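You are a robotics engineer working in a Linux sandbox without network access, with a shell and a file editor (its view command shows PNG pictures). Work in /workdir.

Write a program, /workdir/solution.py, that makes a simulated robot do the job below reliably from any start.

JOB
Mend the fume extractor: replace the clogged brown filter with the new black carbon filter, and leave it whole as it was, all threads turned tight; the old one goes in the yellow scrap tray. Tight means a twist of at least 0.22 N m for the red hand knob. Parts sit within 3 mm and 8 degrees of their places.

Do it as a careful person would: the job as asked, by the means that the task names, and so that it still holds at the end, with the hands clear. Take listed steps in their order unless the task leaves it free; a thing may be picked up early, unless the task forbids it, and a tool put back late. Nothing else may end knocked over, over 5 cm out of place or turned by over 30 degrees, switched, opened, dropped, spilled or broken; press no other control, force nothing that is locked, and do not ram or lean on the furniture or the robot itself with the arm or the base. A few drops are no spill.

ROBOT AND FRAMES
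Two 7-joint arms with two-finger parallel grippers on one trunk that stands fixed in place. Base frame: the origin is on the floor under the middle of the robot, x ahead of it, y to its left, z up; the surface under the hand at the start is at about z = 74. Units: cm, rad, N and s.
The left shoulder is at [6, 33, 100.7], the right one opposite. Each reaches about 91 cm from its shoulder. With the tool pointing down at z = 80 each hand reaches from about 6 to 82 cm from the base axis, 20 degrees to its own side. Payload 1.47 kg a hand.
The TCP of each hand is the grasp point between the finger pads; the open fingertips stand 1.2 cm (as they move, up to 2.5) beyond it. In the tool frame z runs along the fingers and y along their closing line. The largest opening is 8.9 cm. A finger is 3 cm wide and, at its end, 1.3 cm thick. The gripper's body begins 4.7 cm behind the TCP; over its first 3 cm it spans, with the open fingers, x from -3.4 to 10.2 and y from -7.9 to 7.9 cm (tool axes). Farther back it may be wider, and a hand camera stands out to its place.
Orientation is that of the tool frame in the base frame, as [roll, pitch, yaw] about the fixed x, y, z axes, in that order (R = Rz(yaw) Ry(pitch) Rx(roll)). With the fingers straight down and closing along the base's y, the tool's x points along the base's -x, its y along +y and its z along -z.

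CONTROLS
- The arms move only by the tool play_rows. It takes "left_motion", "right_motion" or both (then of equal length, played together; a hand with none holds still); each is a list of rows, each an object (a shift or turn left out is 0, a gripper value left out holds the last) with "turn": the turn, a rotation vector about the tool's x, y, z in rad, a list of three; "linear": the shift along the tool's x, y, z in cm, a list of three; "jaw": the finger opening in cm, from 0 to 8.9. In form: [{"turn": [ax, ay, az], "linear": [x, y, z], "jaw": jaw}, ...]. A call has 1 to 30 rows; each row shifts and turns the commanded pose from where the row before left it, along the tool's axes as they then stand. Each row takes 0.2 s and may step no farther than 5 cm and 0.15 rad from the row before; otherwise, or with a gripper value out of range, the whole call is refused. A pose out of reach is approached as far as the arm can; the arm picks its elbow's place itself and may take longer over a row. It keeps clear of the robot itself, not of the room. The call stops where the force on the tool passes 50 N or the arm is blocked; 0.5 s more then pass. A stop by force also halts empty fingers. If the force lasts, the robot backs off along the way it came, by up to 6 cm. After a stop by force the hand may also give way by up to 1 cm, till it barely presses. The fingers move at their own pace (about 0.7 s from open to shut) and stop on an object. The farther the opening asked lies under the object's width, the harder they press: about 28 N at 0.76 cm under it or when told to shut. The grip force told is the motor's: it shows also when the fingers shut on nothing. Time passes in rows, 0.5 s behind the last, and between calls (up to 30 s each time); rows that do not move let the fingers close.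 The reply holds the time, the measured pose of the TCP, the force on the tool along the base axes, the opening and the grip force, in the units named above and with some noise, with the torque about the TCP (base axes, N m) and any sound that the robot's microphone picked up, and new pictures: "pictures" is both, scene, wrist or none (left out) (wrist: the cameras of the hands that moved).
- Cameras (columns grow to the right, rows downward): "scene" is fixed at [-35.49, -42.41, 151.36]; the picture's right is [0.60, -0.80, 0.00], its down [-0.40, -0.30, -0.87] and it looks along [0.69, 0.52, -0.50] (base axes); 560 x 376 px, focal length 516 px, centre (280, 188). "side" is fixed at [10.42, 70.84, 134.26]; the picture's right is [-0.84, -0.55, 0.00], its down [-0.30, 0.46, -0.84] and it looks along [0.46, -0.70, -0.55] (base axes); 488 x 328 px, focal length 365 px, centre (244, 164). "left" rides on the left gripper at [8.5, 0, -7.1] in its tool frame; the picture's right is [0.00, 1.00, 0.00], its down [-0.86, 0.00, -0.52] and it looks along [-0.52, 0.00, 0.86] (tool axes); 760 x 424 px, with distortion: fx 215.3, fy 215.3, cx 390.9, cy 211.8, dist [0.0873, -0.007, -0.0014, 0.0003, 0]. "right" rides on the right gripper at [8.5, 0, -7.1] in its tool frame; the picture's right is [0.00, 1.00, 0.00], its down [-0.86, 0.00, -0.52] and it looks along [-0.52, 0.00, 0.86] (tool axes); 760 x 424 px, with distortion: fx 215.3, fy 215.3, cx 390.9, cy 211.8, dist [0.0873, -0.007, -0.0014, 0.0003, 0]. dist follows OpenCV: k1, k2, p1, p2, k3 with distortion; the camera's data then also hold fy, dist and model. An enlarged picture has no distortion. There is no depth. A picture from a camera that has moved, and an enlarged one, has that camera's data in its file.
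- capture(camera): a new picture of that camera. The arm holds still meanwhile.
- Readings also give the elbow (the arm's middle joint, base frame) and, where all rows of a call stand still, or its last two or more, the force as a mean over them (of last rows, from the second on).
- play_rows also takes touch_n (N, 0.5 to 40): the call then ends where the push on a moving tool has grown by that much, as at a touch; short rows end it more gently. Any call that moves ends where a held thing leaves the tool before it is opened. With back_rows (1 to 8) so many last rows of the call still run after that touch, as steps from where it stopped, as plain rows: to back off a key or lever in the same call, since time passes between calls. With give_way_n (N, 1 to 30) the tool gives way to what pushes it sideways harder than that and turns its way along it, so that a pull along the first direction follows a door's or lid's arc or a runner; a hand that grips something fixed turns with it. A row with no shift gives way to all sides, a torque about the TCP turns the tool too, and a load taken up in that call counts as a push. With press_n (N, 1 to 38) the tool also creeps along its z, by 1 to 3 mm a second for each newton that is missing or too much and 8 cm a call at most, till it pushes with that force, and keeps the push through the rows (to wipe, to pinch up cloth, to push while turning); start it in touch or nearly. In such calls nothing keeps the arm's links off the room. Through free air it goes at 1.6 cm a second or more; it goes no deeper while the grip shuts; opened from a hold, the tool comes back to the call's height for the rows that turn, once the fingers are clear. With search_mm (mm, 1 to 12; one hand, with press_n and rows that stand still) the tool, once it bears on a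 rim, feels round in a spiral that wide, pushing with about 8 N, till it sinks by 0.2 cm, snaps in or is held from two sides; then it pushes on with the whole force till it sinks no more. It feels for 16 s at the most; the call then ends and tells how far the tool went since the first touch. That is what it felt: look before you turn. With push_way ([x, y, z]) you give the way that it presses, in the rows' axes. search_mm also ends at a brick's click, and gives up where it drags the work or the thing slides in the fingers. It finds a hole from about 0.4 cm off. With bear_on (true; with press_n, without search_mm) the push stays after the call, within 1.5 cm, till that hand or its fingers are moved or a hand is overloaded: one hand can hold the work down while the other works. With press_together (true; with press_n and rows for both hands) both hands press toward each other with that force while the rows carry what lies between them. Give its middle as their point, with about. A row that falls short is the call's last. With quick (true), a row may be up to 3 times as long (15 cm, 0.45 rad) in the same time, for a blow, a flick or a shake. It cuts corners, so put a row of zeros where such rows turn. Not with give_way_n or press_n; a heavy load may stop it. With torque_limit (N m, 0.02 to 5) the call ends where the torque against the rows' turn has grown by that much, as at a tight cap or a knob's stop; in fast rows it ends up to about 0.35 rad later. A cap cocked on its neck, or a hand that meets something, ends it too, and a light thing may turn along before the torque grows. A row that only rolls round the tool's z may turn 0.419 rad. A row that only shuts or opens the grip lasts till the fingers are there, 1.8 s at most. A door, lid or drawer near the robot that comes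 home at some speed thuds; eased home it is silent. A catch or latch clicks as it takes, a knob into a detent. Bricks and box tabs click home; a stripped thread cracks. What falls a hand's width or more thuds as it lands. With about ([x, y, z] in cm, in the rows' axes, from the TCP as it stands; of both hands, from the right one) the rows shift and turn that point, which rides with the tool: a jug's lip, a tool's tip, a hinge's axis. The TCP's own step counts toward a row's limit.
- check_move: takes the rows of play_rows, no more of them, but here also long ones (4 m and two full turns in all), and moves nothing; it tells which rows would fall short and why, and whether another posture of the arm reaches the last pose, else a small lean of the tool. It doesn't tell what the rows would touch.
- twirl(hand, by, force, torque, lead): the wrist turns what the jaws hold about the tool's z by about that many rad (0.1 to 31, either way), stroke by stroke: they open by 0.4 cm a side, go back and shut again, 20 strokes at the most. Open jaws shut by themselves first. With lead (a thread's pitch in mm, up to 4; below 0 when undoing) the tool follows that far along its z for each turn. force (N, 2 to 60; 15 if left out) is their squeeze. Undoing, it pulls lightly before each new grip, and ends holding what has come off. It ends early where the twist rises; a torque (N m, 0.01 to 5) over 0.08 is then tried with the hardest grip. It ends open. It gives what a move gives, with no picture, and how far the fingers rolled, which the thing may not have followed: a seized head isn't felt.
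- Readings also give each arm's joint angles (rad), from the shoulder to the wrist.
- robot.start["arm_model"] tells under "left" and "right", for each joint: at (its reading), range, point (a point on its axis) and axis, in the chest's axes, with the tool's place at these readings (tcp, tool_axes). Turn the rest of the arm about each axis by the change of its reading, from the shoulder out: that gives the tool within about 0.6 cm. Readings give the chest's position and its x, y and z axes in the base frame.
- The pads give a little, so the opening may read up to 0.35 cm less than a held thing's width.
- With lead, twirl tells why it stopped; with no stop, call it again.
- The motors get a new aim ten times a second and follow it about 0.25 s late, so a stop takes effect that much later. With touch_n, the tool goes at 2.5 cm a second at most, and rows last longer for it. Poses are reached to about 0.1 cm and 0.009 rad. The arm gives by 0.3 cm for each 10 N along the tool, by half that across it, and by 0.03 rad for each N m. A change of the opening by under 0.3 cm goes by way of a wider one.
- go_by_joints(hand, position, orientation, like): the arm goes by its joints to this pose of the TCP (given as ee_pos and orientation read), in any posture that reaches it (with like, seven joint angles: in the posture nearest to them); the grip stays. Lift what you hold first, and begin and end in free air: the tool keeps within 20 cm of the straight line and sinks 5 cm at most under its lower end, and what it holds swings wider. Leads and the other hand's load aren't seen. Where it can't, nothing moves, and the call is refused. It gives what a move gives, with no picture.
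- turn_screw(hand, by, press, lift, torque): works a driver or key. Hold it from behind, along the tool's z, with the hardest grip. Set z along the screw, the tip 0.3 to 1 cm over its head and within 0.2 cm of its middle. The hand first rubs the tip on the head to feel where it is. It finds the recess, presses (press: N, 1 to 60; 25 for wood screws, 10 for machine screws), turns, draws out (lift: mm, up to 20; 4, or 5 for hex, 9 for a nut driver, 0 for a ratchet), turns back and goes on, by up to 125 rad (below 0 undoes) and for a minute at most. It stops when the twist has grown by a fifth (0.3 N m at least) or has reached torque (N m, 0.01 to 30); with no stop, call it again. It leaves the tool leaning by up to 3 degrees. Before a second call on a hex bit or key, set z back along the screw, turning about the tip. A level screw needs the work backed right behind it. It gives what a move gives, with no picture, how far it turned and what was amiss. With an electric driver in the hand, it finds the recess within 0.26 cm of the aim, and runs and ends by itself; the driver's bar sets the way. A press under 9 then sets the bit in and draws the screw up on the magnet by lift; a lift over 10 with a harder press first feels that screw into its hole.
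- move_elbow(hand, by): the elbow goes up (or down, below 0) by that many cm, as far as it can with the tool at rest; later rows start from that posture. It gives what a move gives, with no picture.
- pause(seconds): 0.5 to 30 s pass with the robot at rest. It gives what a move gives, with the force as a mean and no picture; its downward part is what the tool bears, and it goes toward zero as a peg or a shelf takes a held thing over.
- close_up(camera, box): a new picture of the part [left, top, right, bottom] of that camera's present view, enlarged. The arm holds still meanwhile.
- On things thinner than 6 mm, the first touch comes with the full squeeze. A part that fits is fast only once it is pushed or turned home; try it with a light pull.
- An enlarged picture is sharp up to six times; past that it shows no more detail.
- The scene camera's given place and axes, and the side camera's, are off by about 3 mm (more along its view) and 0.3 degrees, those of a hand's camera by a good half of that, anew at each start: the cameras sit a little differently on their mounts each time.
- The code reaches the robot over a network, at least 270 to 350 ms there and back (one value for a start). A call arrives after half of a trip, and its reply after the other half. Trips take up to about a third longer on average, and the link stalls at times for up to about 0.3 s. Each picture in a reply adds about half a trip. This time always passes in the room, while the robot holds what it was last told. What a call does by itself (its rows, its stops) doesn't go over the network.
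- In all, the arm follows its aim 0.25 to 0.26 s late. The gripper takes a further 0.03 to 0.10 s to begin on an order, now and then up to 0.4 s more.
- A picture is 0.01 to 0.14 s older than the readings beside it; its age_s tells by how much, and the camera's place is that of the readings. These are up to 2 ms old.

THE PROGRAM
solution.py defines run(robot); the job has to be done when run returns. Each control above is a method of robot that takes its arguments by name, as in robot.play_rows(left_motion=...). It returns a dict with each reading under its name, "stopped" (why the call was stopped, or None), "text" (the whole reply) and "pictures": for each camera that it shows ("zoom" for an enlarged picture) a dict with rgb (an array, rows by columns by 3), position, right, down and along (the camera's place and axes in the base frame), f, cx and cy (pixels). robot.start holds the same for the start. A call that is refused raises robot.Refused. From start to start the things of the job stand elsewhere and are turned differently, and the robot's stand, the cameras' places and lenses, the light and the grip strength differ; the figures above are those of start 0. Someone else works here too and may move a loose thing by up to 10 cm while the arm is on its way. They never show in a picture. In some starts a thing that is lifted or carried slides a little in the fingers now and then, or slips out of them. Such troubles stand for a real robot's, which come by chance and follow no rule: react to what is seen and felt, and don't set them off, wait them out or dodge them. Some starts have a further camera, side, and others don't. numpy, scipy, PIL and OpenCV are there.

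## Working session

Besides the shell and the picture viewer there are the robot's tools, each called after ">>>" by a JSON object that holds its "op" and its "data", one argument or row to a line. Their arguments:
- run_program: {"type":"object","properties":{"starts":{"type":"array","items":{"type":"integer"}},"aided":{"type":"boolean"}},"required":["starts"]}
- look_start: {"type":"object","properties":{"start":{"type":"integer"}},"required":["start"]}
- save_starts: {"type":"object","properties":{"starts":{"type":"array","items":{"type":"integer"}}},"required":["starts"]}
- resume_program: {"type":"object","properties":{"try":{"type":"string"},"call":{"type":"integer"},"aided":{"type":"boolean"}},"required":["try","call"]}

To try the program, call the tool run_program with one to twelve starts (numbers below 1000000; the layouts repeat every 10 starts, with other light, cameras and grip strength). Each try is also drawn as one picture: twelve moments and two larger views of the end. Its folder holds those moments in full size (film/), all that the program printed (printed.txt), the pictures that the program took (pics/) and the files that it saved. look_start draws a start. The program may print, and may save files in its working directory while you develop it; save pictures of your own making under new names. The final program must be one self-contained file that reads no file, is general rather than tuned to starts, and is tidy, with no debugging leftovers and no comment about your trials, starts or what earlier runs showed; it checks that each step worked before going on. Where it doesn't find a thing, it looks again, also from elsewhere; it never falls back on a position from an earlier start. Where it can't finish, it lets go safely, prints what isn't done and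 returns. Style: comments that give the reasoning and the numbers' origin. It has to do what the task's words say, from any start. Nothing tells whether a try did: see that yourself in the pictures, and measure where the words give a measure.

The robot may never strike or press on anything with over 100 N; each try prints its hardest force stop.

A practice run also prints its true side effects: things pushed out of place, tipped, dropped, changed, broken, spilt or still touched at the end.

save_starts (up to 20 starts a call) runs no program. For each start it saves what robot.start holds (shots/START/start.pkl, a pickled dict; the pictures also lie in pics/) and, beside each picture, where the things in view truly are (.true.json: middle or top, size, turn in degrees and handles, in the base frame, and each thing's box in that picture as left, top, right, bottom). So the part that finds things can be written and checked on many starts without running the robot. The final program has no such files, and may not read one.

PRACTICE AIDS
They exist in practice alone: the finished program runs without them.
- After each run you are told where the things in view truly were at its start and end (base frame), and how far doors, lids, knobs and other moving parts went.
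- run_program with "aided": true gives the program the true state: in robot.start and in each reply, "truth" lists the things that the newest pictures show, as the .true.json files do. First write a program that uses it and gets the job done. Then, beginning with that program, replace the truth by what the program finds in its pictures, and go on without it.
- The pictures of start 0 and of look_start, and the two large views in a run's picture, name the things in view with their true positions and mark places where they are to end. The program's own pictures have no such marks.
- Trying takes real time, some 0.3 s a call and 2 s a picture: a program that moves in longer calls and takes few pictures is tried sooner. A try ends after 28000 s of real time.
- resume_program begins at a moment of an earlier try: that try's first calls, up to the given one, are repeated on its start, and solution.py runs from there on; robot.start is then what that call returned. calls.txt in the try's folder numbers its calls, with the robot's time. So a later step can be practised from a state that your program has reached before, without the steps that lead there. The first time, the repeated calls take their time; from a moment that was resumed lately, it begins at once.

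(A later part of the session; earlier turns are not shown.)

View /workdir/runs/009_start26/film.png

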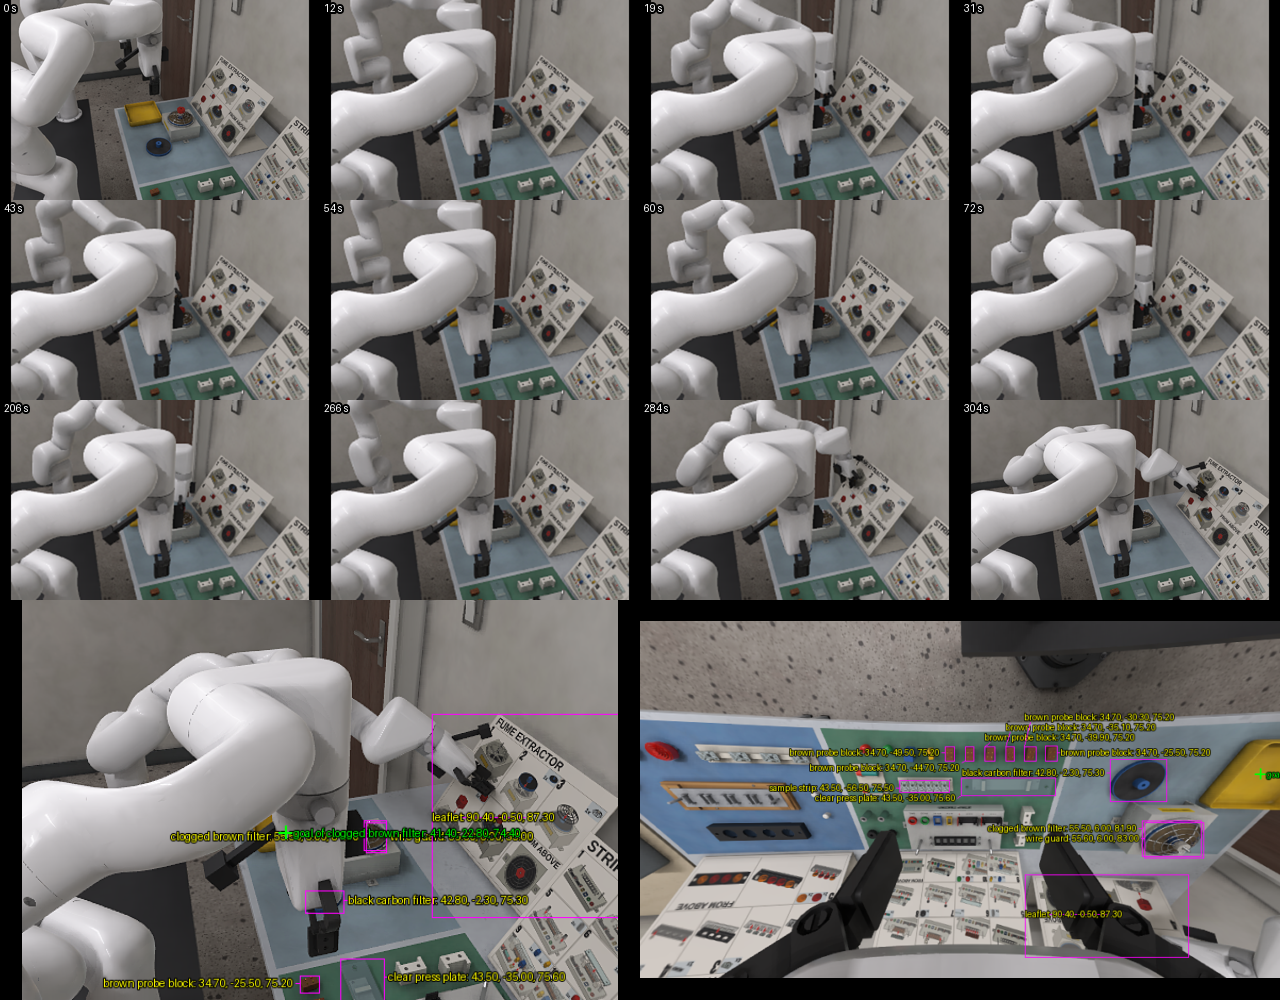

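```bash
cd /workdir && wc -l p1.py p2.py && cat p1.py
```

```text
  446 p1.py
  713 p2.py
 1159 total
"""Change the filter of the fume extractor with one hand and its camera.

From the bottom up, the extractor's stud carries the filter, the wire guard and the red hand knob.
The hand unscrews the knob, lays knob and guard on the mat, puts the brown filter in the scrap tray
and builds the stack up again round the black filter. Each part is found afresh before it is
gripped, by fitting a model of its edges to a picture; the same fit tells how the part sits in the
fingers and whether it has come to rest where it should.

Units are cm, rad and N. Sizes of things were measured in the hand camera's pictures.
"""
from dataclasses import dataclass, field
from itertools import islice

import cv2
import numpy as np
from scipy import ndimage
from scipy.optimize import least_squares
from scipy.spatial.transform import Rotation

# ------------------------------------------------------------------------------------- geometry

UP = np.array([0.0, 0.0, 1.0])
SIXTH = np.pi / 3  # the guard has six spokes and the knob six lobes


def turn(vector):
    """Rotation matrix of a rotation vector, or of each in an array of them."""
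    return Rotation.from_rotvec(vector).as_matrix()


def length(vector):
    return np.linalg.norm(vector, axis=-1)


def unit(vector):
    return vector / np.maximum(length(vector), 1e-9)[..., None]


def wrap(angle, period=2 * np.pi):
    return (angle + period / 2) % period - period / 2


def at(xy, z):
    return np.array([xy[0], xy[1], z], float)


def circle(count):
    """Level unit vectors, evenly spread."""
    angle = np.arange(count) * 2 * np.pi / count
    return np.stack([np.cos(angle), np.sin(angle), 0 * angle], -1)


def lean(axis):
    """The shortest rotation that takes the vertical to this axis."""
    about = np.cross(UP, axis)
    return turn(unit(about) * np.arctan2(length(about), axis[2]))


@dataclass
class Pose:
    """A place and three axes, the columns of R. A part's place is the middle of its underside."""
    p: np.ndarray
    R: np.ndarray = field(default_factory=lambda: np.eye(3))

    def __matmul__(self, other):
        return Pose(self.point(other.p), self.R @ other.R)

    def inverse(self):
        return Pose(-self.p @ self.R, self.R.T)

    def point(self, local):
        return self.p + np.asarray(local) @ self.R.T

    def shifted(self, by):
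        return Pose(self.p + by, self.R)

    def spun_like(self, other):
        """Of the six spins that look alike, the one nearest to that of another pose."""
        x = other.R[:, 0] @ self.R
        return Pose(self.p, self.R @ turn(UP * SIXTH * np.round(np.arctan2(x[1], x[0]) / SIXTH)))

    @property
    def axis(self):
        return self.R[:, 2]

    @property
    def tilt(self):
        return np.arccos(np.clip(self.axis[2], -1, 1))

    @property
    def spin(self):
        level = lean(self.axis).T @ self.R
        return np.arctan2(level[1, 0], level[0, 0])


# ---------------------------------------------------------------------------------------- parts

# What an edge looks like, going outward across it: any change of colour, the start of blue, the
# end of a dark hole, a thin wire, the end of red, and the end of red where only an outline shows.
STEP, BLUE, HOLE, WIRE, RED, FLANK = range(6)


def edge(kind, points, tangents, outward, faces):
    """Rows that describe points of an edge; faces are the normals of the two faces meeting there."""
    columns = np.broadcast_arrays(points, tangents, outward, *faces)
    return np.column_stack([*columns, np.full(len(points), kind)])


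def ring(kind, radius, z, count, face=UP):
    out = circle(count)
    faces = (UP, -UP) if kind == WIRE else (face, out if kind in (STEP, RED) else face)
    outward = out + face if kind == RED else out
    return edge(kind, out * np.reshape(radius, (-1, 1)) + z * UP, np.cross(UP, out), outward, faces)


def filter_edges():
    """A disc with a blue rim 0.25 wide, and a blue hub with a bore."""
    return [ring(BLUE, 5.25, 1.0, 60), ring(STEP, 1.2, 2.6, 24), ring(HOLE, 0.36, 2.6, 12)]


def guard_edges():
    """A dome of four wire rings and six spokes, and a hub with a bore."""
    dome = [(2.2, 1.9), (3.3, 1.65), (4.4, 1.05), (5.4, 0.12)]
    rows = [ring(STEP, 1.2, 2.9, 24), ring(HOLE, 0.36, 2.9, 12)]
    rows += [ring(WIRE, radius, z, 24) @ spun(np.pi / 24) for radius, z in dome]
    out = circle(6)
    for (r0, z0), (r1, z1) in zip(dome, dome[1:]):
        middle = out * (r0 + r1) / 2 + UP * (z0 + z1) / 2
        rows.append(edge(WIRE, middle, unit(out * (r1 - r0) + UP * (z1 - z0)), np.cross(UP, out), (UP, -UP)))
    return rows


def spun(angle):
    """Multiplier that turns the rows of an edge about the part's axis."""
    matrix = np.eye(16)
    matrix[:15, :15] = np.kron(np.eye(5), turn(UP * angle).T)
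    return matrix


def knob_edges():
    """A body whose radius swings from 1.80 at a lobe to 1.62 between two, on a round boss, with a bore."""
    radius = 1.71 + 0.09 * np.cos(np.arange(36) * SIXTH)
    rows = [ring(RED, radius, 2.0, 36), ring(RED, radius, 0.6, 36, -UP),
            ring(HOLE, 0.305, 2.0, 12), ring(HOLE, 0.305, 0.0, 12, -UP)]
    out = circle(18)  # the body hides the boss unless it is seen from below or from the side
    rows.append(edge(STEP, 0.9 * out, np.cross(UP, out), out, (-UP, 0.5 * out - UP)))
    out = circle(6)
    flanks = (out @ turn(UP * SIXTH / 2), out @ turn(-UP * SIXTH / 2))
    return rows + [edge(FLANK, 1.8 * out + z * UP, UP, out, flanks) for z in (0.95, 1.3, 1.65)]


@dataclass(eq=False)
class Part:
    name: str
    edges: np.ndarray
    radius: float
    height: float
    mark: float  # height of the middle of what gives the part away in a picture
    width: float  # of the hub or knob that is gripped
    depth: float  # how far the fingertips reach down past its top
    seat: float  # height of its underside over the table when it sits on the stud

    def middle(self, pose):
        return pose.point(UP * self.mark)

    def lowest(self, pose):
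        """Height of its lowest point."""
        if self is KNOB:
            return pose.point(self.edges[:, :3])[:, 2].min()
        return pose.p[2] - self.radius * np.sin(pose.tilt)


KNOB = Part("red hand knob", np.vstack(knob_edges()), 1.8, 2.0, 1.3, 3.5, 1.7, 10.45)
GUARD = Part("wire guard", np.vstack(guard_edges()), 5.6, 2.9, 2.9, 2.3, 0.8, 7.55)
OLD = Part("brown filter", np.vstack(filter_edges()), 5.5, 2.6, 1.8, 2.3, 1.3, 6.6)
NEW = Part("black filter", OLD.edges, 5.5, 2.6, 1.8, 2.3, 1.3, 6.6)

# -------------------------------------------------------------------------------------- pictures

# The hand camera in the tool frame, from the robot's description; columns: right, down, along.
MOUNT = Pose(np.array([8.5, 0.0, -7.1]), np.array([[0, -0.8559, -0.5172], [1, 0, 0], [0, -0.5172, 0.8559]]))
TIP = 2.5  # fingertips beyond the TCP when they are nearly shut


def camera_pose(picture):
    return Pose(np.array(picture["position"], float),
                np.array([picture["right"], picture["down"], picture["along"]], float).T)


def blueness(rgb):
    """About 0.4 on the filters' rim and hub, and 0.15 at most on the pale blue mat."""
    return (rgb[..., 2] - rgb[..., 0]) / (rgb[..., 2] + rgb[..., 0] + 20)


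def redness(rgb):
    """0.4 to 0.65 on the knob, even where it shines pink, and near or under 0 on brown and yellow."""
    red, green, blue = np.moveaxis(rgb, -1, 0)
    return (red - green - np.maximum(green - blue, 0)) / (red + 20)


def yellowness(rgb):
    """About 0.55 on the tray, and 0.25 at most on the brown filter."""
    red, green, blue = np.moveaxis(rgb, -1, 0)
    return (np.minimum(red, 1.3 * green) - blue) / (red + blue + 20)


class View:
    """A picture with the pose of its camera and, for a hand camera, that of the tool."""

    def __init__(self, picture, camera, tool=None, gap=0.0):
        self.rgb = picture["rgb"].astype(np.float32)
        self.camera, self.tool, self.gap = camera, tool, gap
        self.focal = np.array([picture["f"], picture.get("fy", picture["f"])])
        self.centre = np.array([picture["cx"], picture["cy"]]) - 0.5  # a pixel's middle is at +0.5
        self.dist = picture.get("dist")

    def project(self, points):
        local = (points - self.camera.p) @ self.camera.R
        xy = local[..., :2] / np.maximum(local[..., 2:], 0.1)
        if self.dist is not None:
            k1, k2, p1, p2, k3 = self.dist
            x, y = xy[..., 0], xy[..., 1]
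            r2 = np.minimum(x * x + y * y, 6.0)  # the polynomial folds back far outside the picture
            gain = 1 + r2 * (k1 + r2 * (k2 + r2 * k3))
            xy = np.stack([x * gain + 2 * p1 * x * y + p2 * (r2 + 2 * x * x),
                           y * gain + 2 * p2 * x * y + p1 * (r2 + 2 * y * y)], -1)
        return xy * self.focal + self.centre

    def scale(self, points):
        """Pixels for each cm at these points."""
        return self.focal[0] / np.maximum((points - self.camera.p) @ self.camera.R[:, 2], 1.0)

    def read(self, pixels, image=None):
        """Values at an array of pixel positions, rows by columns by 2; zero outside the picture."""
        return cv2.remap(self.rgb if image is None else image, pixels.astype(np.float32), None, cv2.INTER_LINEAR)

    def plan(self, middle, half, cell):
        """The picture as it falls on a level square round a point, and the places of the cells."""
        steps = np.arange(-half, half + cell / 2, cell)
        x, y = np.meshgrid(steps, steps, indexing="ij")
        places = middle + np.stack([x, y, 0 * x], -1)
        blur = max(0.4 * cell * float(self.scale(middle)), 0.5)
        return self.read(self.project(places), cv2.GaussianBlur(self.rgb, (0, 0), min(blur, 4.0))), places

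    def along_ray(self, point, z):
        """Where the line of sight through a point has the height z; either may be many."""
        ray = point - self.camera.p
        return self.camera.p + ((z - self.camera.p[2]) / ray[..., 2])[..., None] * ray

    def shows(self, points):
        """Which points lie in the picture and not behind a finger."""
        pixels = self.project(points)
        shown = np.all((pixels > 3) & (pixels < np.array(self.rgb.shape[1::-1]) - 4), -1)
        if self.tool is not None:
            local = self.tool.inverse().point(points)
            for x in (1.5, 0.0, -1.5):  # a finger is 3 wide, and thickens from 1.3 at its end
                share = (MOUNT.p[0] - x) / np.maximum(MOUNT.p[0] - local[..., 0], 1e-3)
                crossing = MOUNT.p + share[..., None] * (local - MOUNT.p)
                aside, back = np.abs(crossing[..., 1]) - self.gap / 2, TIP - crossing[..., 2]
                shown &= ~((share < 1) & (back > 0) & (aside > 0) & (aside < 1.3 + 0.5 * back))
        return shown

    def grain(self, scale):
        """Which way edges run at each pixel, as cosine and sine of twice their normal's angle."""
        image = cv2.GaussianBlur(self.rgb, (0, 0), max(0.7, 0.04 * scale))
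        gx, gy = (cv2.Sobel(image, cv2.CV_32F, dx, 1 - dx, scale=1 / 8) for dx in (1, 0))
        xx, yy, xy = (cv2.GaussianBlur((a * b).sum(-1), (0, 0), 0.13 * scale)
                      for a, b in ((gx, gx), (gy, gy), (gx, gy)))
        total = xx + yy + (45 / scale) ** 2 + 1.0  # keeps noise and soft shadows from counting
        return np.dstack([(xx - yy) / total, 2 * xy / total])


# ---------------------------------------------------------------------------------- finding parts

@dataclass
class Sighting:
    pose: Pose
    quality: float  # share of the edges in view that the picture bears out


def edges_in_view(view, part, pose):
    """The edge points that should show: places in the part, picture normals and kinds."""
    local, kinds = part.edges[:, :3], part.edges[:, 15].astype(int)
    points = pose.point(local)
    tangent, outward, face_a, face_b = (part.edges[:, i:i + 3] @ pose.R.T for i in (3, 6, 9, 12))
    to_camera = unit(view.camera.p - points)
    facing_a, facing_b = (face_a * to_camera).sum(1), (face_b * to_camera).sum(1)
    faces_seen = (facing_a > 0).astype(int) + (facing_b > 0)
    keep = (faces_seen > 0) & view.shows(points) & ~((kinds == FLANK) & (faces_seen == 2))
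    keep &= (kinds != HOLE) | (facing_a > 0.35)  # a bore seen at a glancing angle is a mere slit
    kinds = np.where((kinds == RED) & (faces_seen == 2), STEP, np.where(kinds == FLANK, RED, kinds))
    pixels = view.project(points)
    along = unit(view.project(points + 0.02 * tangent) - pixels)
    normals = np.stack([along[:, 1], -along[:, 0]], -1)
    normals *= np.where(((view.project(points + 0.02 * outward) - pixels) * normals).sum(1) < 0, -1, 1)[:, None]
    return local[keep], normals[keep], kinds[keep]


def find_edges(view, points, normals, kinds, reach):
    """Look across each edge, up to reach; gives where it shows best, in pixels, and how clearly.

    A clearness of 1 is about the faintest real edge: 8 grey levels, or 0.1 in hue.
    """
    pitch, half_wire = 0.025, 4
    count = int(reach / pitch) + 12
    offsets = np.arange(-count, count + 1) * pitch
    scale = view.scale(points)[:, None]
    pixels = view.project(points)
    line = pixels[:, None] + (offsets * scale)[..., None] * normals[:, None]
    side = (0.06 * scale * normals[:, ::-1] * [1, -1])[:, None]
    colours = sum(view.read(line + k * side) for k in (-1, 0, 1)) / 3
    sigma = max(1.5, 0.7 / (pitch * float(scale.mean())))
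    blur = np.hypot(sigma, 1.0 / (pitch * float(scale.mean())))

    def rise(values):
        return ndimage.gaussian_filter1d(values, sigma, axis=1, order=1) * blur * np.sqrt(2 * np.pi)

    change = rise(colours)
    both_sides = -(np.roll(change, half_wire, 1) * np.roll(change, -half_wire, 1)).sum(-1)
    responses = np.stack([length(change) / 14, change @ [-1, 0, 1] / 15, change.sum(-1) / 20,
                          np.sqrt(np.maximum(both_sides, 0)) / 14, change @ [-1, 1.5, -0.5] / 25])
    response = responses[kinds, np.arange(len(kinds))]
    favoured = np.sqrt(np.maximum(response, 0)) * np.exp(-0.5 * (offsets / reach) ** 2)
    peak = (response >= np.roll(response, 1, 1)) & (response >= np.roll(response, -1, 1))
    favoured *= peak & (np.abs(offsets) <= reach)
    best = np.clip(favoured.argmax(1), 1, 2 * count - 1)
    before, top, after = (response[np.arange(len(best)), best + k] for k in (-1, 0, 1))
    offset = offsets[best] + pitch * np.clip((after - before) / np.maximum(4 * top - 2 * (before + after), 1e-6), -1, 1)
    return pixels + offset[:, None] * scale * normals, top * (favoured.max(1) > 0)


def refine(view, part, guess, sway=0.3):
    """Draw a part's edges onto those of the picture; sway is the doubt about the guess's axis."""
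    middle = UP * part.mark

    def moved(x):
        R = guess.R @ turn(x[3:])
        return Pose(guess.point(middle) + x[:3] - R @ middle, R)

    x = np.zeros(6)
    doubt = np.array([2.0, 2.0, 2.0, sway, sway, 1.0])
    for reach in (0.5, 0.4, 0.3, 0.2, 0.15, 0.15):
        local, normals, kinds = edges_in_view(view, part, moved(x))
        if len(local) < 0.2 * len(part.edges):
            return Sighting(guess, 0.0)
        points = moved(x).point(local)
        scale = view.scale(points)
        found, clearness = find_edges(view, points, normals, kinds, reach)

        def misses(y):
            return ((view.project(moved(y).point(local)) - found) * normals).sum(1) / scale

        slope = np.stack([(misses(x + 1e-3 * e) - misses(x)) / 1e-3 for e in np.eye(6)], 1)
        for _ in range(4):  # an edge is good to 0.05 cm; those far off count less and less
            miss = misses(x)
            weight = np.clip(clearness, 0, 1) ** 2 / (1 + (miss / (0.3 * reach)) ** 2) ** 2 / 0.05 ** 2
            x = x - np.linalg.solve(slope.T @ (weight[:, None] * slope) + np.diag(doubt ** -2.0),
                                    slope.T @ (weight * miss) + x / doubt ** 2)
    borne_out = (np.abs(misses(x)) < np.maximum(0.07, 0.8 / scale)) & (clearness > 0.7)
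    return Sighting(moved(x), float(borne_out.mean()))


def agreement(view, grain, edges, places, axes):
    """For many poses at once: how well the picture's grain runs along these edges."""
    points = places[:, None] + edges[:, :3] @ axes.transpose(0, 2, 1)
    tangent, face_a, face_b = (edges[:, i:i + 3] @ axes.transpose(0, 2, 1) for i in (3, 9, 12))
    to_camera = view.camera.p - points
    seen = ((face_a * to_camera).sum(-1) > 0) | ((face_b * to_camera).sum(-1) > 0)
    pixels = view.project(points)
    u, v = np.moveaxis(unit(view.project(points + 0.05 * tangent) - pixels), -1, 0)
    cosine, sine = np.moveaxis(view.read(pixels, grain), -1, 0)
    return (seen * (cosine * (v * v - u * u) - sine * 2 * u * v)).sum(1) / np.maximum(seen.sum(1), 1)


def marks(view, part, middle, half):
    """Points on the lines of sight to what may be this part: red blobs, blue hubs or pale hubs with a hole."""
    cell = 0.1
    image, places = view.plan(middle, half, cell)
    if part is GUARD:
        grey = np.log(image.sum(-1) + 30)
        around = [np.roll(grey, np.round(0.75 * way[:2] / cell).astype(int), (0, 1)) for way in circle(8)]
        around = np.sort(around, 0)
        score = around[0] - ndimage.gaussian_filter(grey, 1.0) - 0.5 * (around[6] - around[0])
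        score *= ndimage.uniform_filter(np.abs(blueness(image)), 15) < 0.2
        floor = 0.03
    else:
        mask = redness(image) > 0.25 if part is KNOB else blueness(image) > 0.27
        score = ndimage.gaussian_filter(ndimage.distance_transform_edt(ndimage.binary_fill_holes(
            ndimage.binary_opening(mask, iterations=4) if part is KNOB else
            ndimage.binary_opening(ndimage.binary_closing(mask, iterations=5), iterations=7))), 3.0) * cell
        floor = 0.6
    peaks = (score == ndimage.maximum_filter(score, 21)) & (score > floor)
    return places[peaks][np.argsort(-score[peaks])[:8]]


def leanings(part):
    """Orientations worth trying: a disc may lean steeply on the housing, the knob may lie any way."""
    step, most = (np.pi / 12, np.pi) if part is KNOB else (0.14, 1.26)
    vectors = [tilt * way for tilt in np.arange(0, most + 0.01, step)
               for way in circle(max(1, round(2 * np.pi * np.sin(tilt) / step)))]
    return turn(np.array(vectors))


def best_spin(view, grain, part, pose):
    axes = pose.R @ turn(np.outer(np.arange(-15, 15) * SIXTH / 30, UP))
    scores = agreement(view, grain, part.edges, np.tile(pose.p, (len(axes), 1)), axes)
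    return Pose(pose.p, axes[scores.argmax()])


def track(view, part, guess, grain=None):
    """Fit a part that should lie within about 0.5 cm of the guess, however it is spun."""
    # The axis is held at first: free from the outset, the small knob can settle at a false slant.
    rough = refine(view, part, guess, 0.01).pose
    grain = view.grain(float(view.scale(guess.p))) if grain is None else grain
    rough = best_spin(view, grain, part, rough)
    return refine(view, part, refine(view, part, rough, 0.01).pose)


def track_either_way(view, part, guess, grain=None):
    """The knob's outline is much the same upside down, so for it both ways up are tried."""
    fit = track(view, part, guess, grain)
    if part is not KNOB:
        return fit
    flipped = fit.pose @ Pose(2 * UP * part.mark, np.diag([1.0, -1.0, -1.0]))
    return max(fit, track(view, part, flipped, grain), key=lambda fit: fit.quality)


def sightings(view, part, points, heights, axes, mark=None):
    """Fit the part on each line of sight, from the best of these heights and orientations."""
    mark = part.mark if mark is None else mark
    found = []
    for point in points:
        grain = view.grain(float(view.scale(point)))
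        tried = np.tile(axes, (len(heights), 1, 1))
        places = np.repeat(view.along_ray(point, heights), len(axes), 0) - mark * tried[:, :, 2]
        scores = agreement(view, grain, part.edges[::2], places, tried)
        fits = [track_either_way(view, part, Pose(places[i], tried[i]), grain) for i in np.argsort(-scores)[:3]]
        found.append(max(fits, key=lambda fit: fit.quality))
    return sorted(found, key=lambda fit: -fit.quality)


def is_brown(view, pose):
    """Whether a filter's face is brown: red less blue over their sum is 0.28 on it, and 0 on carbon."""
    points = pose.point(np.vstack([radius * circle(24) + UP for radius in (2.8, 3.8, 4.6)]))
    colours = view.read(view.project(points)[None])[0][view.shows(points)]
    return len(colours) > 0 and np.median(-blueness(colours)) > 0.11
```

```bash
cd /workdir && sed -n 1,420p p2.py
```

```text
# ------------------------------------------------------------------------------------------- hand

TABLE = 74.0  # as described; measured anew once the knob has been found
OPEN = 5.5  # opening for a grip: 1 cm to spare on each side of the knob
POSTURE = [0.5, 0.3, 0.0, 1.7, 0.0, 1.2, -2.3]  # joints of an arm reaching ahead, elbow up, tool down
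PITCH = (-1.13, 0.61)  # camera side up, camera side down: beyond these the gripper's body meets the table
YAWS = np.arange(0, 4.8, 0.4)


class Setback(Exception):
    """A step went wrong in a way that a fresh look and another try can mend."""


class Unfinished(Exception):
    """The job cannot be taken further."""


class Hand:
    def __init__(self, robot, side):
        self.robot, self.side = robot, side
        self.sign = 1 if side == "left" else -1
        self.reply = robot.start
        self.shoulder = np.array([6.0, 33.0 * self.sign])
        self.load = None  # the part in the fingers
        self.mount = MOUNT  # until it is calibrated
        self.lens = robot.start["pictures"][side]
        # The camera's reported pose is off the tool's readings by a constant. With that taken
        # out, each picture also tells where the tool stood, which a picture's reply does not.
        given, nominal = camera_pose(self.lens), self.pose @ MOUNT
        self.offset = Pose(given.p - nominal.p, given.R @ nominal.R.T)

    def reading(self, name):
        return self.reply[f"{self.side}_{name}"]

    @property
    def pose(self):
        return Pose(np.array(self.reading("ee_pos"), float),
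                    Rotation.from_euler("xyz", self.reading("orientation")).as_matrix())

    def downward(self, yaw=0.0, pitch=0.0):
        """Tool axes with the fingers down. Yaw 0 has the camera toward the robot; the wrist has
        most of a full turn left from there, outward."""
        return turn(UP * self.sign * (0.3 + yaw)) @ turn([0, -pitch, 0]) @ np.diag([-1.0, 1.0, -1.0])

    def holds(self, part):
        return abs(self.reading("finger_gap") - part.width) < 0.5 and self.reading("grip_force") > 5

    def rows(self, target, step=4.0, arc=0.14):
        """Rows along the straight line to a pose, rolling the way round that the wrist can go."""
        start = self.pose
        relative = start.R.T @ target.R
        roll = np.arctan2(relative[1, 0] - relative[0, 1], relative[0, 0] + relative[1, 1])
        swing = Rotation.from_matrix(turn(-UP * roll) @ relative).as_rotvec()
        wrist = self.reading("joint angles")[6] - self.sign * roll
        if abs(roll) > 0.6 and abs(wrist) > np.pi:
            roll += self.sign * np.sign(wrist) * 2 * np.pi
        shift = target.p - start.p
        count = max(1, int(np.ceil(max(length(shift) / step, np.hypot(roll, length(swing)) / arc))))
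        axes = [start.R @ turn(UP * roll * t) @ turn(swing * t) for t in np.linspace(0, 1, count + 1)]
        return [{"linear": (shift @ before / count).tolist(),
                 "turn": Rotation.from_matrix(before.T @ after).as_rotvec().tolist()}
                for before, after in zip(axes, axes[1:])]

    def reaches(self, target):
        rows = self.rows(target, 20.0, 0.6)
        return "every row is in reach" in self.robot.check_move(**{f"{self.side}_motion": rows})["text"]

    def play(self, rows, **options):
        """Play any number of rows; tells whether they were stopped."""
        for first in range(0, len(rows), 30):
            self.reply = self.robot.play_rows(**{f"{self.side}_motion": rows[first:first + 30]}, **options)
            if self.load is not None and not self.holds(self.load):
                name, self.load = self.load.name, None
                raise Setback(f"the {name} slipped out of the fingers")
            if self.reply["stopped"]:
                return True
        return False

    def go(self, target, step=4.0):
        """Move through free air, at 10 cm/s at most with a load. A still row lets the lagging arm catch up."""
        step = step if self.load is None else min(step, 2.0)
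        if self.play(self.rows(target, step) + [{}]) or length(self.pose.p - target.p) > 1.5:
            raise Setback("the hand did not get where it was sent")

    def settle(self, target, within=0.05):
        """Friction leaves the arm 0.1 cm off; sending it again by what is missing halves that."""
        for _ in range(6):
            miss = self.pose.p - target.p
            if length(miss[:2]) < within and abs(miss[2]) < within + 0.05 and np.trace(self.pose.R.T @ target.R) > 2.9998:
                return
            self.go(target)

    def feel(self, target, force=4.0, step=0.3):
        """Move gently until something is touched; tells whether it was."""
        return self.play(self.rows(target, step), touch_n=force)

    def rise(self, z):
        if self.pose.p[2] < z - 0.5:
            self.go(Pose(at(self.pose.p, z), self.pose.R), 2.0)

    def open(self):
        self.load = None
        self.play([{"jaw": OPEN}])

    def shut(self, part):
        self.play([{"jaw": 0.0}])
        if not self.holds(part):
            raise Setback(f"the fingers missed the {part.name}")
        self.load = part

    def twirl(self, **options):
        self.load = None
        self.reply = self.robot.twirl(hand=self.side, force=30, **options)
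        return self.reply["stopped"] or ""

    def unfold(self):
        """Rows let the shoulder drift toward a cramped posture; high in free air, undo that."""
        joints = self.reading("joint angles")
        if max(abs(joints[i] - POSTURE[i]) for i in (0, 2)) > 1.0:
            try:
                self.reply = self.robot.go_by_joints(hand=self.side, position=self.reading("ee_pos"),
                                                     orientation=self.reading("orientation"), like=POSTURE)
            except self.robot.Refused:
                pass  # the present posture will have to do

    def look(self, point=None, radius=None):
        """A whole picture, or one enlarged to show a ball of this radius round a point."""
        if point is None:
            picture = self.robot.capture(camera=self.side)["pictures"][self.side]
        else:
            whole = View(self.lens, self.pose @ self.mount)
            size = np.array(whole.rgb.shape[1::-1])
            half = float(np.clip(radius * whole.scale(point), 40, size[1] / 2))
            middle = np.clip(whole.project(point), half, size - half)
            box = [int(value) for value in (*(middle - half), *(middle + half))]
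            picture = self.robot.close_up(camera=self.side, box=box)["pictures"]["zoom"]
        given = camera_pose(picture)
        tool = Pose(given.p - self.offset.p, self.offset.R.T @ given.R) @ MOUNT.inverse()
        return View(picture, tool @ self.mount, tool, self.reading("finger_gap"))


def upright_pitch(axis):
    """The tool's pitch at which a part with this axis, in the tool frame, stands upright."""
    return np.arctan2(-axis[0], -axis[2])


def gripper_points():
    """Points on the open fingers, on the gripper's body and on the camera's line of sight."""
    fingers = [(x, side * (OPEN / 2 + thick * (1.3 + 0.5 * (TIP - z))), z)
               for x in (-1.5, 1.5) for side in (-1, 1) for thick in (0, 1) for z in (TIP, 1, -0.5, -2, -3.5)]
    body = [(x, y, z) for x in np.linspace(-3.4, 10.2, 8) for y in np.linspace(-7.9, 7.9, 9) for z in (-4.7, -7.7)]
    return np.vstack([fingers, body, np.outer(np.linspace(0.3, 1, 6), MOUNT.p)])


# -------------------------------------------------------------------------------------------- job

STUD_TOP = 11.5  # over the table
HOUSING = 6.6  # half the width of the extractor's square housing, and also its height
TRAY_HALF, TRAY_RIM, TRAY_FLOOR = 8.0, 3.0, 0.4
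TRAVEL = 17.0  # TCP over the table at which the fingertips clear the whole stack by 2 cm
LOOKOUT = 30.0  # TCP over the table at which the camera sees the whole mat
SURE = 0.55  # true fits have a quality of 0.6 to 1, fits to clutter one of about 0.4
TORQUE = 0.35  # N m; 0.22 is asked for, and the rest is margin for the sensor's noise
TRIES = 9


class Job:
    def __init__(self, robot):
        self.robot = robot
        self.hand = None
        self.table = TABLE
        self.stud = None  # its place on the table, with the axes of the housing
        self.guard_spin = 0.0
        self.tray = None
        self.free = None  # places on the mat, with the room round each
        self.known = {}  # where each part lay when last seen
        self.held = None  # pose of the part in the fingers, in the tool frame
        self.tight = False

    # ---- getting the bearings

    def find_extractor(self):
        """Pick the hand on the extractor's side, and gauge the stud and that hand's camera."""
        left, right = Hand(self.robot, "left"), Hand(self.robot, "right")
        guard = self.spot_stack(right) or self.spot_stack(left)
        for xy in ((45, 0), (45, -20), (40, 15), (58, -10)):
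            if guard is None:
                self.stand_aside(left)
                right.go(Pose(at(xy, TABLE + LOOKOUT + 4), right.downward()))
                guard = self.spot_stack(right)
        if guard is None:
            raise Unfinished("the extractor is nowhere to be seen")
        self.hand, idle = (left, right) if guard.p[1] > 1 else (right, left)
        self.stand_aside(idle)
        self.stud = Pose(at(guard.p, self.table))
        self.to_lookout()
        self.hand.open()
        guard = self.spot_stack(self.hand)
        if guard is None:
            raise Unfinished("what looked like the extractor is none")
        self.calibrate(guard.shifted(UP * (KNOB.seat - GUARD.seat)).p)

    @staticmethod
    def stand_aside(hand):
        hand.go(Pose(at((30, 45 * hand.sign), TABLE + 38), hand.pose.R))

    @staticmethod
    def spot_stack(hand):
        """The guard's pose, if a red blob has a level guard and a brown filter under it.

        The leaflet's pictures of the same parts fail this, since they stand on a slant.
        """
        knob_z = TABLE + KNOB.seat + KNOB.mark
        for point in marks(hand.look(), KNOB, np.array([60.0, 0.0, knob_z]), 32):
            view = hand.look(point, 10)
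            fit = sightings(view, GUARD, [point], knob_z + np.arange(-4, 4.1, 0.5), np.eye(3)[None],
                            KNOB.seat + KNOB.mark - GUARD.seat)[0]
            if (fit.quality > 0.4 and fit.pose.tilt < 0.2 and abs(fit.pose.p[2] - TABLE - GUARD.seat) < 5
                    and is_brown(view, fit.pose.shifted(UP * (OLD.seat - GUARD.seat)))):
                return fit.pose
        return None

    def calibrate(self, foot):
        """Look at the knob from all round, and solve for its place and the camera's on the hand.

        The camera sits up to 0.3 cm off its given place, while the bores have 0.06 cm of play on
        the stud. Views half a turn apart see that error with opposite signs.
        """
        hand, views, pixels = self.hand, [], []
        for shift, yaw, pitch in (((0, 0, 13), 0, 0), ((0, 0, 8), 0, 0), ((0, 0, 8), 1.5, 0), ((0, 0, 8), 3, 0),
                                  ((0, 4 * hand.sign, 8.5), 1.5, 0), ((-4, 0, 8), 0, 0.35), ((0, 0, 5.5), 0, 0)):
            hand.go(Pose(foot + shift, hand.downward(yaw, pitch)))
            hand.play([{}])
            view = hand.look(foot, 7.5)
            fits = sightings(view, KNOB, marks(view, KNOB, foot + UP * KNOB.mark, 3),
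                             foot[2] + KNOB.mark + np.arange(-1.5, 1.6, 0.5), np.eye(3)[None])
            if fits and fits[0].quality > 0.7 and fits[0].pose.tilt < 0.15:
                views.append(view)
                pixels.append(view.project(fits[0].pose.point(UP * KNOB.height)))
                foot = np.mean([foot, fits[0].pose.p], 0)
        if len(views) < 5:
            raise Unfinished("the knob cannot be made out well enough to gauge the stud")

        def misses(x):
            """In units of what is to be expected: 0.4 px, and 0.2 cm and 0.003 rad for the mount."""
            hand.mount = MOUNT @ Pose(x[3:6], turn(x[6:]))
            for view in views:
                view.camera = view.tool @ hand.mount
            off = [(view.project(x[:3]) - pixel) / 0.4 for view, pixel in zip(views, pixels)]
            return np.concatenate(off + [x[3:6] / 0.2, x[6:] / 0.003])

        x = least_squares(misses, np.r_[foot + UP * KNOB.height, np.zeros(6)], loss="soft_l1",
                          x_scale=[1] * 6 + [0.02] * 3).x
        misses(x)
        self.table = x[2] - KNOB.height - KNOB.seat
        self.stud = Pose(at(x, self.table), self.housing_axes(views[0], at(x, self.table + HOUSING)))
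        self.guard_spin = track(views[1], GUARD, self.seat(GUARD)).pose.spin
        self.known = {part: self.seat(part) for part in (KNOB, GUARD, OLD)}

    @staticmethod
    def housing_axes(view, top):
        sides = circle(4)
        outline = np.vstack([edge(STEP, HOUSING * sides + along * np.cross(UP, sides), np.cross(UP, sides),
                                  sides, (UP, UP)) for along in np.linspace(-6, 6, 9)])
        axes = turn(np.outer(np.radians(np.arange(-45, 45, 2)), UP))
        grain = view.grain(float(view.scale(top)))
        return axes[agreement(view, grain, outline, np.tile(top, (len(axes), 1)), axes).argmax()]

    def seat(self, part):
        return Pose(self.stud.p + UP * part.seat, turn(UP * self.guard_spin))

    # ---- looking

    def to_lookout(self, shift=(-13, 0), yaw=0.0):
        """High over the mat; the default shift from the stud brings all of the mat into view."""
        hand = self.hand
        out = self.stud.p[:2] + shift - hand.shoulder
        xy = hand.shoulder + out * min(1.0, 62 / length(out))  # as far as the arm reaches that high
        self.travel(Pose(at(xy, self.table + LOOKOUT), hand.downward(yaw)))
        hand.unfold()

    def survey(self):
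        """Find the tray and the free parts of the mat."""
        for shift in ((-13, 0), (-8, 14), (-8, -16), (-18, 8), (2, 6)):
            self.to_lookout(shift)
            view = self.hand.look()
            if shift == (-13, 0):
                self.map_mat(view)
            self.tray = self.spot_tray(view)
            if self.tray is not None:
                return
        raise Unfinished("the scrap tray is nowhere to be seen")

    def spot_tray(self, view):
        cell = 0.25
        image, places = view.plan(self.stud.p + [-8, 0, TRAY_RIM], 45, cell)
        labels, count = ndimage.label(ndimage.binary_closing(yellowness(image) > 0.38, iterations=2))
        if count == 0:
            return None
        yellow = places[labels == np.bincount(labels.ravel())[1:].argmax() + 1]
        # Seen from aside, the near wall widens the blob. A line of sight that meets the tray's
        # foot crosses the rim's level outside the rim, and one that meets the rim lands on the
        # table outside the foot: what the two outlines share is the tray itself.
        outlines = [cv2.convexHull(points[:, :2].astype(np.float32))
                    for points in (yellow, view.along_ray(yellow, self.table))]
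        shared = cv2.intersectConvexConvex(*outlines)[1]
        if shared is None:
            return None
        middle, size, angle = cv2.minAreaRect(shared)
        if max(abs(side - 2 * TRAY_HALF) for side in size) > 1.8:
            return None
        return Pose(at(middle, self.table), turn(UP * np.radians(angle)))

    def map_mat(self, view):
        """The mat is what has the commonest colour round the extractor; all else is in the way."""
        cell = 0.5
        image, places = view.plan(self.stud.p, 32, cell)
        grey = np.log(image + 10)
        tint = grey - grey.mean(-1, keepdims=True)
        distance = length(places - self.stud.p)
        near = (distance > 9) & (distance < 22) & view.shows(places)
        samples = tint[near][::5]
        commonest = samples[(length(samples[:, None] - samples) < 0.03).sum(1).argmax()]
        alike = (length(tint - commonest) < 0.06) & view.shows(places)
        brightness = grey.mean(-1) - np.median(grey.mean(-1)[alike & near])
        mat = ndimage.binary_closing(alike & (brightness > -0.55) & (brightness < 0.35))
        self.free = places[mat], ndimage.distance_transform_edt(mat)[mat] * cell

    def free_spots(self, part):
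        """Places to lay a part down, best first and apart from each other."""
        places, room = self.free
        taken = [(pose.p, other.radius) for other, pose in self.known.items() if other is not part]
        if part is KNOB and self.on_stud(GUARD, self.known[GUARD]):  # leave the large guard its place
            taken += [(spot, GUARD.radius) for spot in islice(self.free_spots(GUARD), 1)]
        for place, radius in taken:
            room = np.minimum(room, length((places - place)[:, :2]) - radius)
        distance, reach = length(places - self.stud.p), length(places[:, :2] - self.hand.shoulder)
        # Room counts up to 2.5 all round; then come a short way, and that nothing is carried over it.
        score = np.minimum(room - part.radius, 2.5) - 0.04 * distance - 0.01 * reach
        for end in [self.tray.p] + [place for place, _ in taken]:
            route = np.linspace(at(self.stud.p, 0), at(end, 0), 20)[:, :2]
            aside = length(places[:, None, :2] - route).min(1)
            score -= 0.1 * np.maximum(NEW.radius + part.radius + 2 - aside, 0)
        # 13.5 from the stud, the gripper's body clears the stack; 66 is the reach with the tool down.
        score[(room < part.radius + 0.3) | (distance < 13.5) | (reach < 28) | (reach > 66)] = -np.inf
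        while np.isfinite(score).any():
            spot = places[score.argmax()]
            yield spot
            score[length(places - spot) < part.radius + 4] = -np.inf

    def plausible(self, view, part, fit):
        """A good fit, of the right colour, to something that rests on the table or near it or on the extractor."""
        pose = fit.pose
        lowest = part.lowest(pose) - self.table
        by_extractor = length((pose.p - self.stud.p)[:2]) < 1.42 * HOUSING + part.radius
        return (fit.quality > SURE and -2.5 < lowest < (STUD_TOP + 1.5 if by_extractor else TRAY_RIM + 1.5)
                and (part not in (OLD, NEW) or is_brown(view, pose) == (part is OLD)))

    def scan(self, view, part, middle, half):
        """All that passes for this part in a square round a point, however it lies; best first."""
        points = list(marks(view, part, middle, half))
        if part is GUARD and length((middle - self.stud.p)[:2]) < half:  # the stud may fill its hole
            points.append(part.middle(self.seat(part)))
        fits = sightings(view, part, points, self.table + part.mark + np.arange(-0.5, 12, 1.0), leanings(part))
        return [fit for fit in fits if self.plausible(view, part, fit)]

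    def see(self, part, guess):
        """The part's pose from a close look, if it is at or near the guess."""
        middle = part.middle(guess)
        view = self.hand.look(middle, 7.5)
        fit = track_either_way(view, part, guess)
        fits = [fit] if self.plausible(view, part, fit) else []
        if fit.quality < 0.75 or not fits:
            fits += self.scan(view, part, middle, 10)
        return max(fits, key=lambda fit: fit.quality).pose if fits else None

    def whereabouts(self, part):
        """Where the part may be: where it last lay, then whatever shows from one lookout after another."""
        if part in self.known:
            yield self.known[part]
        tiles = [self.stud.p + [x, y, part.mark] for x, y in ((-8, -13), (-8, 13))]
        for shift, yaw in (((-13, 0), 0), ((4, -8), 1.5), ((-4, 16), 0), ((-22, 0), 0), ((-4, -22), 0), ((0, 8), 3)):
            self.to_lookout(shift, yaw)
            fits = self.scan(self.hand.look(), part, self.stud.p + [-8, 0, part.mark], 40)
            for tile in tiles:
                if not fits:
                    fits = self.scan(self.hand.look(tile, 20), part, tile, 20)
            yield from (fit.pose for fit in fits[:3])

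    def find(self, part):
        """Bring the open hand over the part, ready to go down for it, and tell its pose."""
        for aim in self.whereabouts(part):
            for _ in range(3):
                grasp = self.grasp(part, aim)
                if grasp is None:
                    break
                self.travel(grasp.shifted(-grasp.axis * 4.5))
                pose = self.see(part, aim)
                if pose is None:
                    break
                if length(part.middle(pose) - part.middle(aim)) < 1.0 and pose.axis @ aim.axis > 0.9:
                    self.known[part] = pose.spun_like(self.known.get(part, pose))
                    return self.known[part]
                aim = pose
        raise Unfinished(f"the {part.name} is not to be found within reach")

    def check_grip(self):
        """See how the part sits in the fingers; it may have slid since it was gripped."""
        part, hand = self.hand.load, self.hand
        view = hand.look(part.middle(hand.pose @ self.held), 5.5)
        expected = view.tool @ self.held
        fit = track(view, part, expected)
        if fit.quality < 0.75:  # between flat pads it can only slide, and swing about the closing line
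            points = [part.middle(expected) + view.tool.R[:, 0] * x for x in (-1.0, -0.5, 0.0, 0.5, 1.0)]
            axes = turn(np.outer(np.arange(-0.6, 0.61, 0.1), view.tool.R[:, 1])) @ expected.R
            fits = sightings(view, part, points, points[2][2] + np.arange(-1.2, 0.7, 0.3), axes)
            fit = max([fit] + fits, key=lambda fit: fit.quality)
        if fit.quality < SURE:
```

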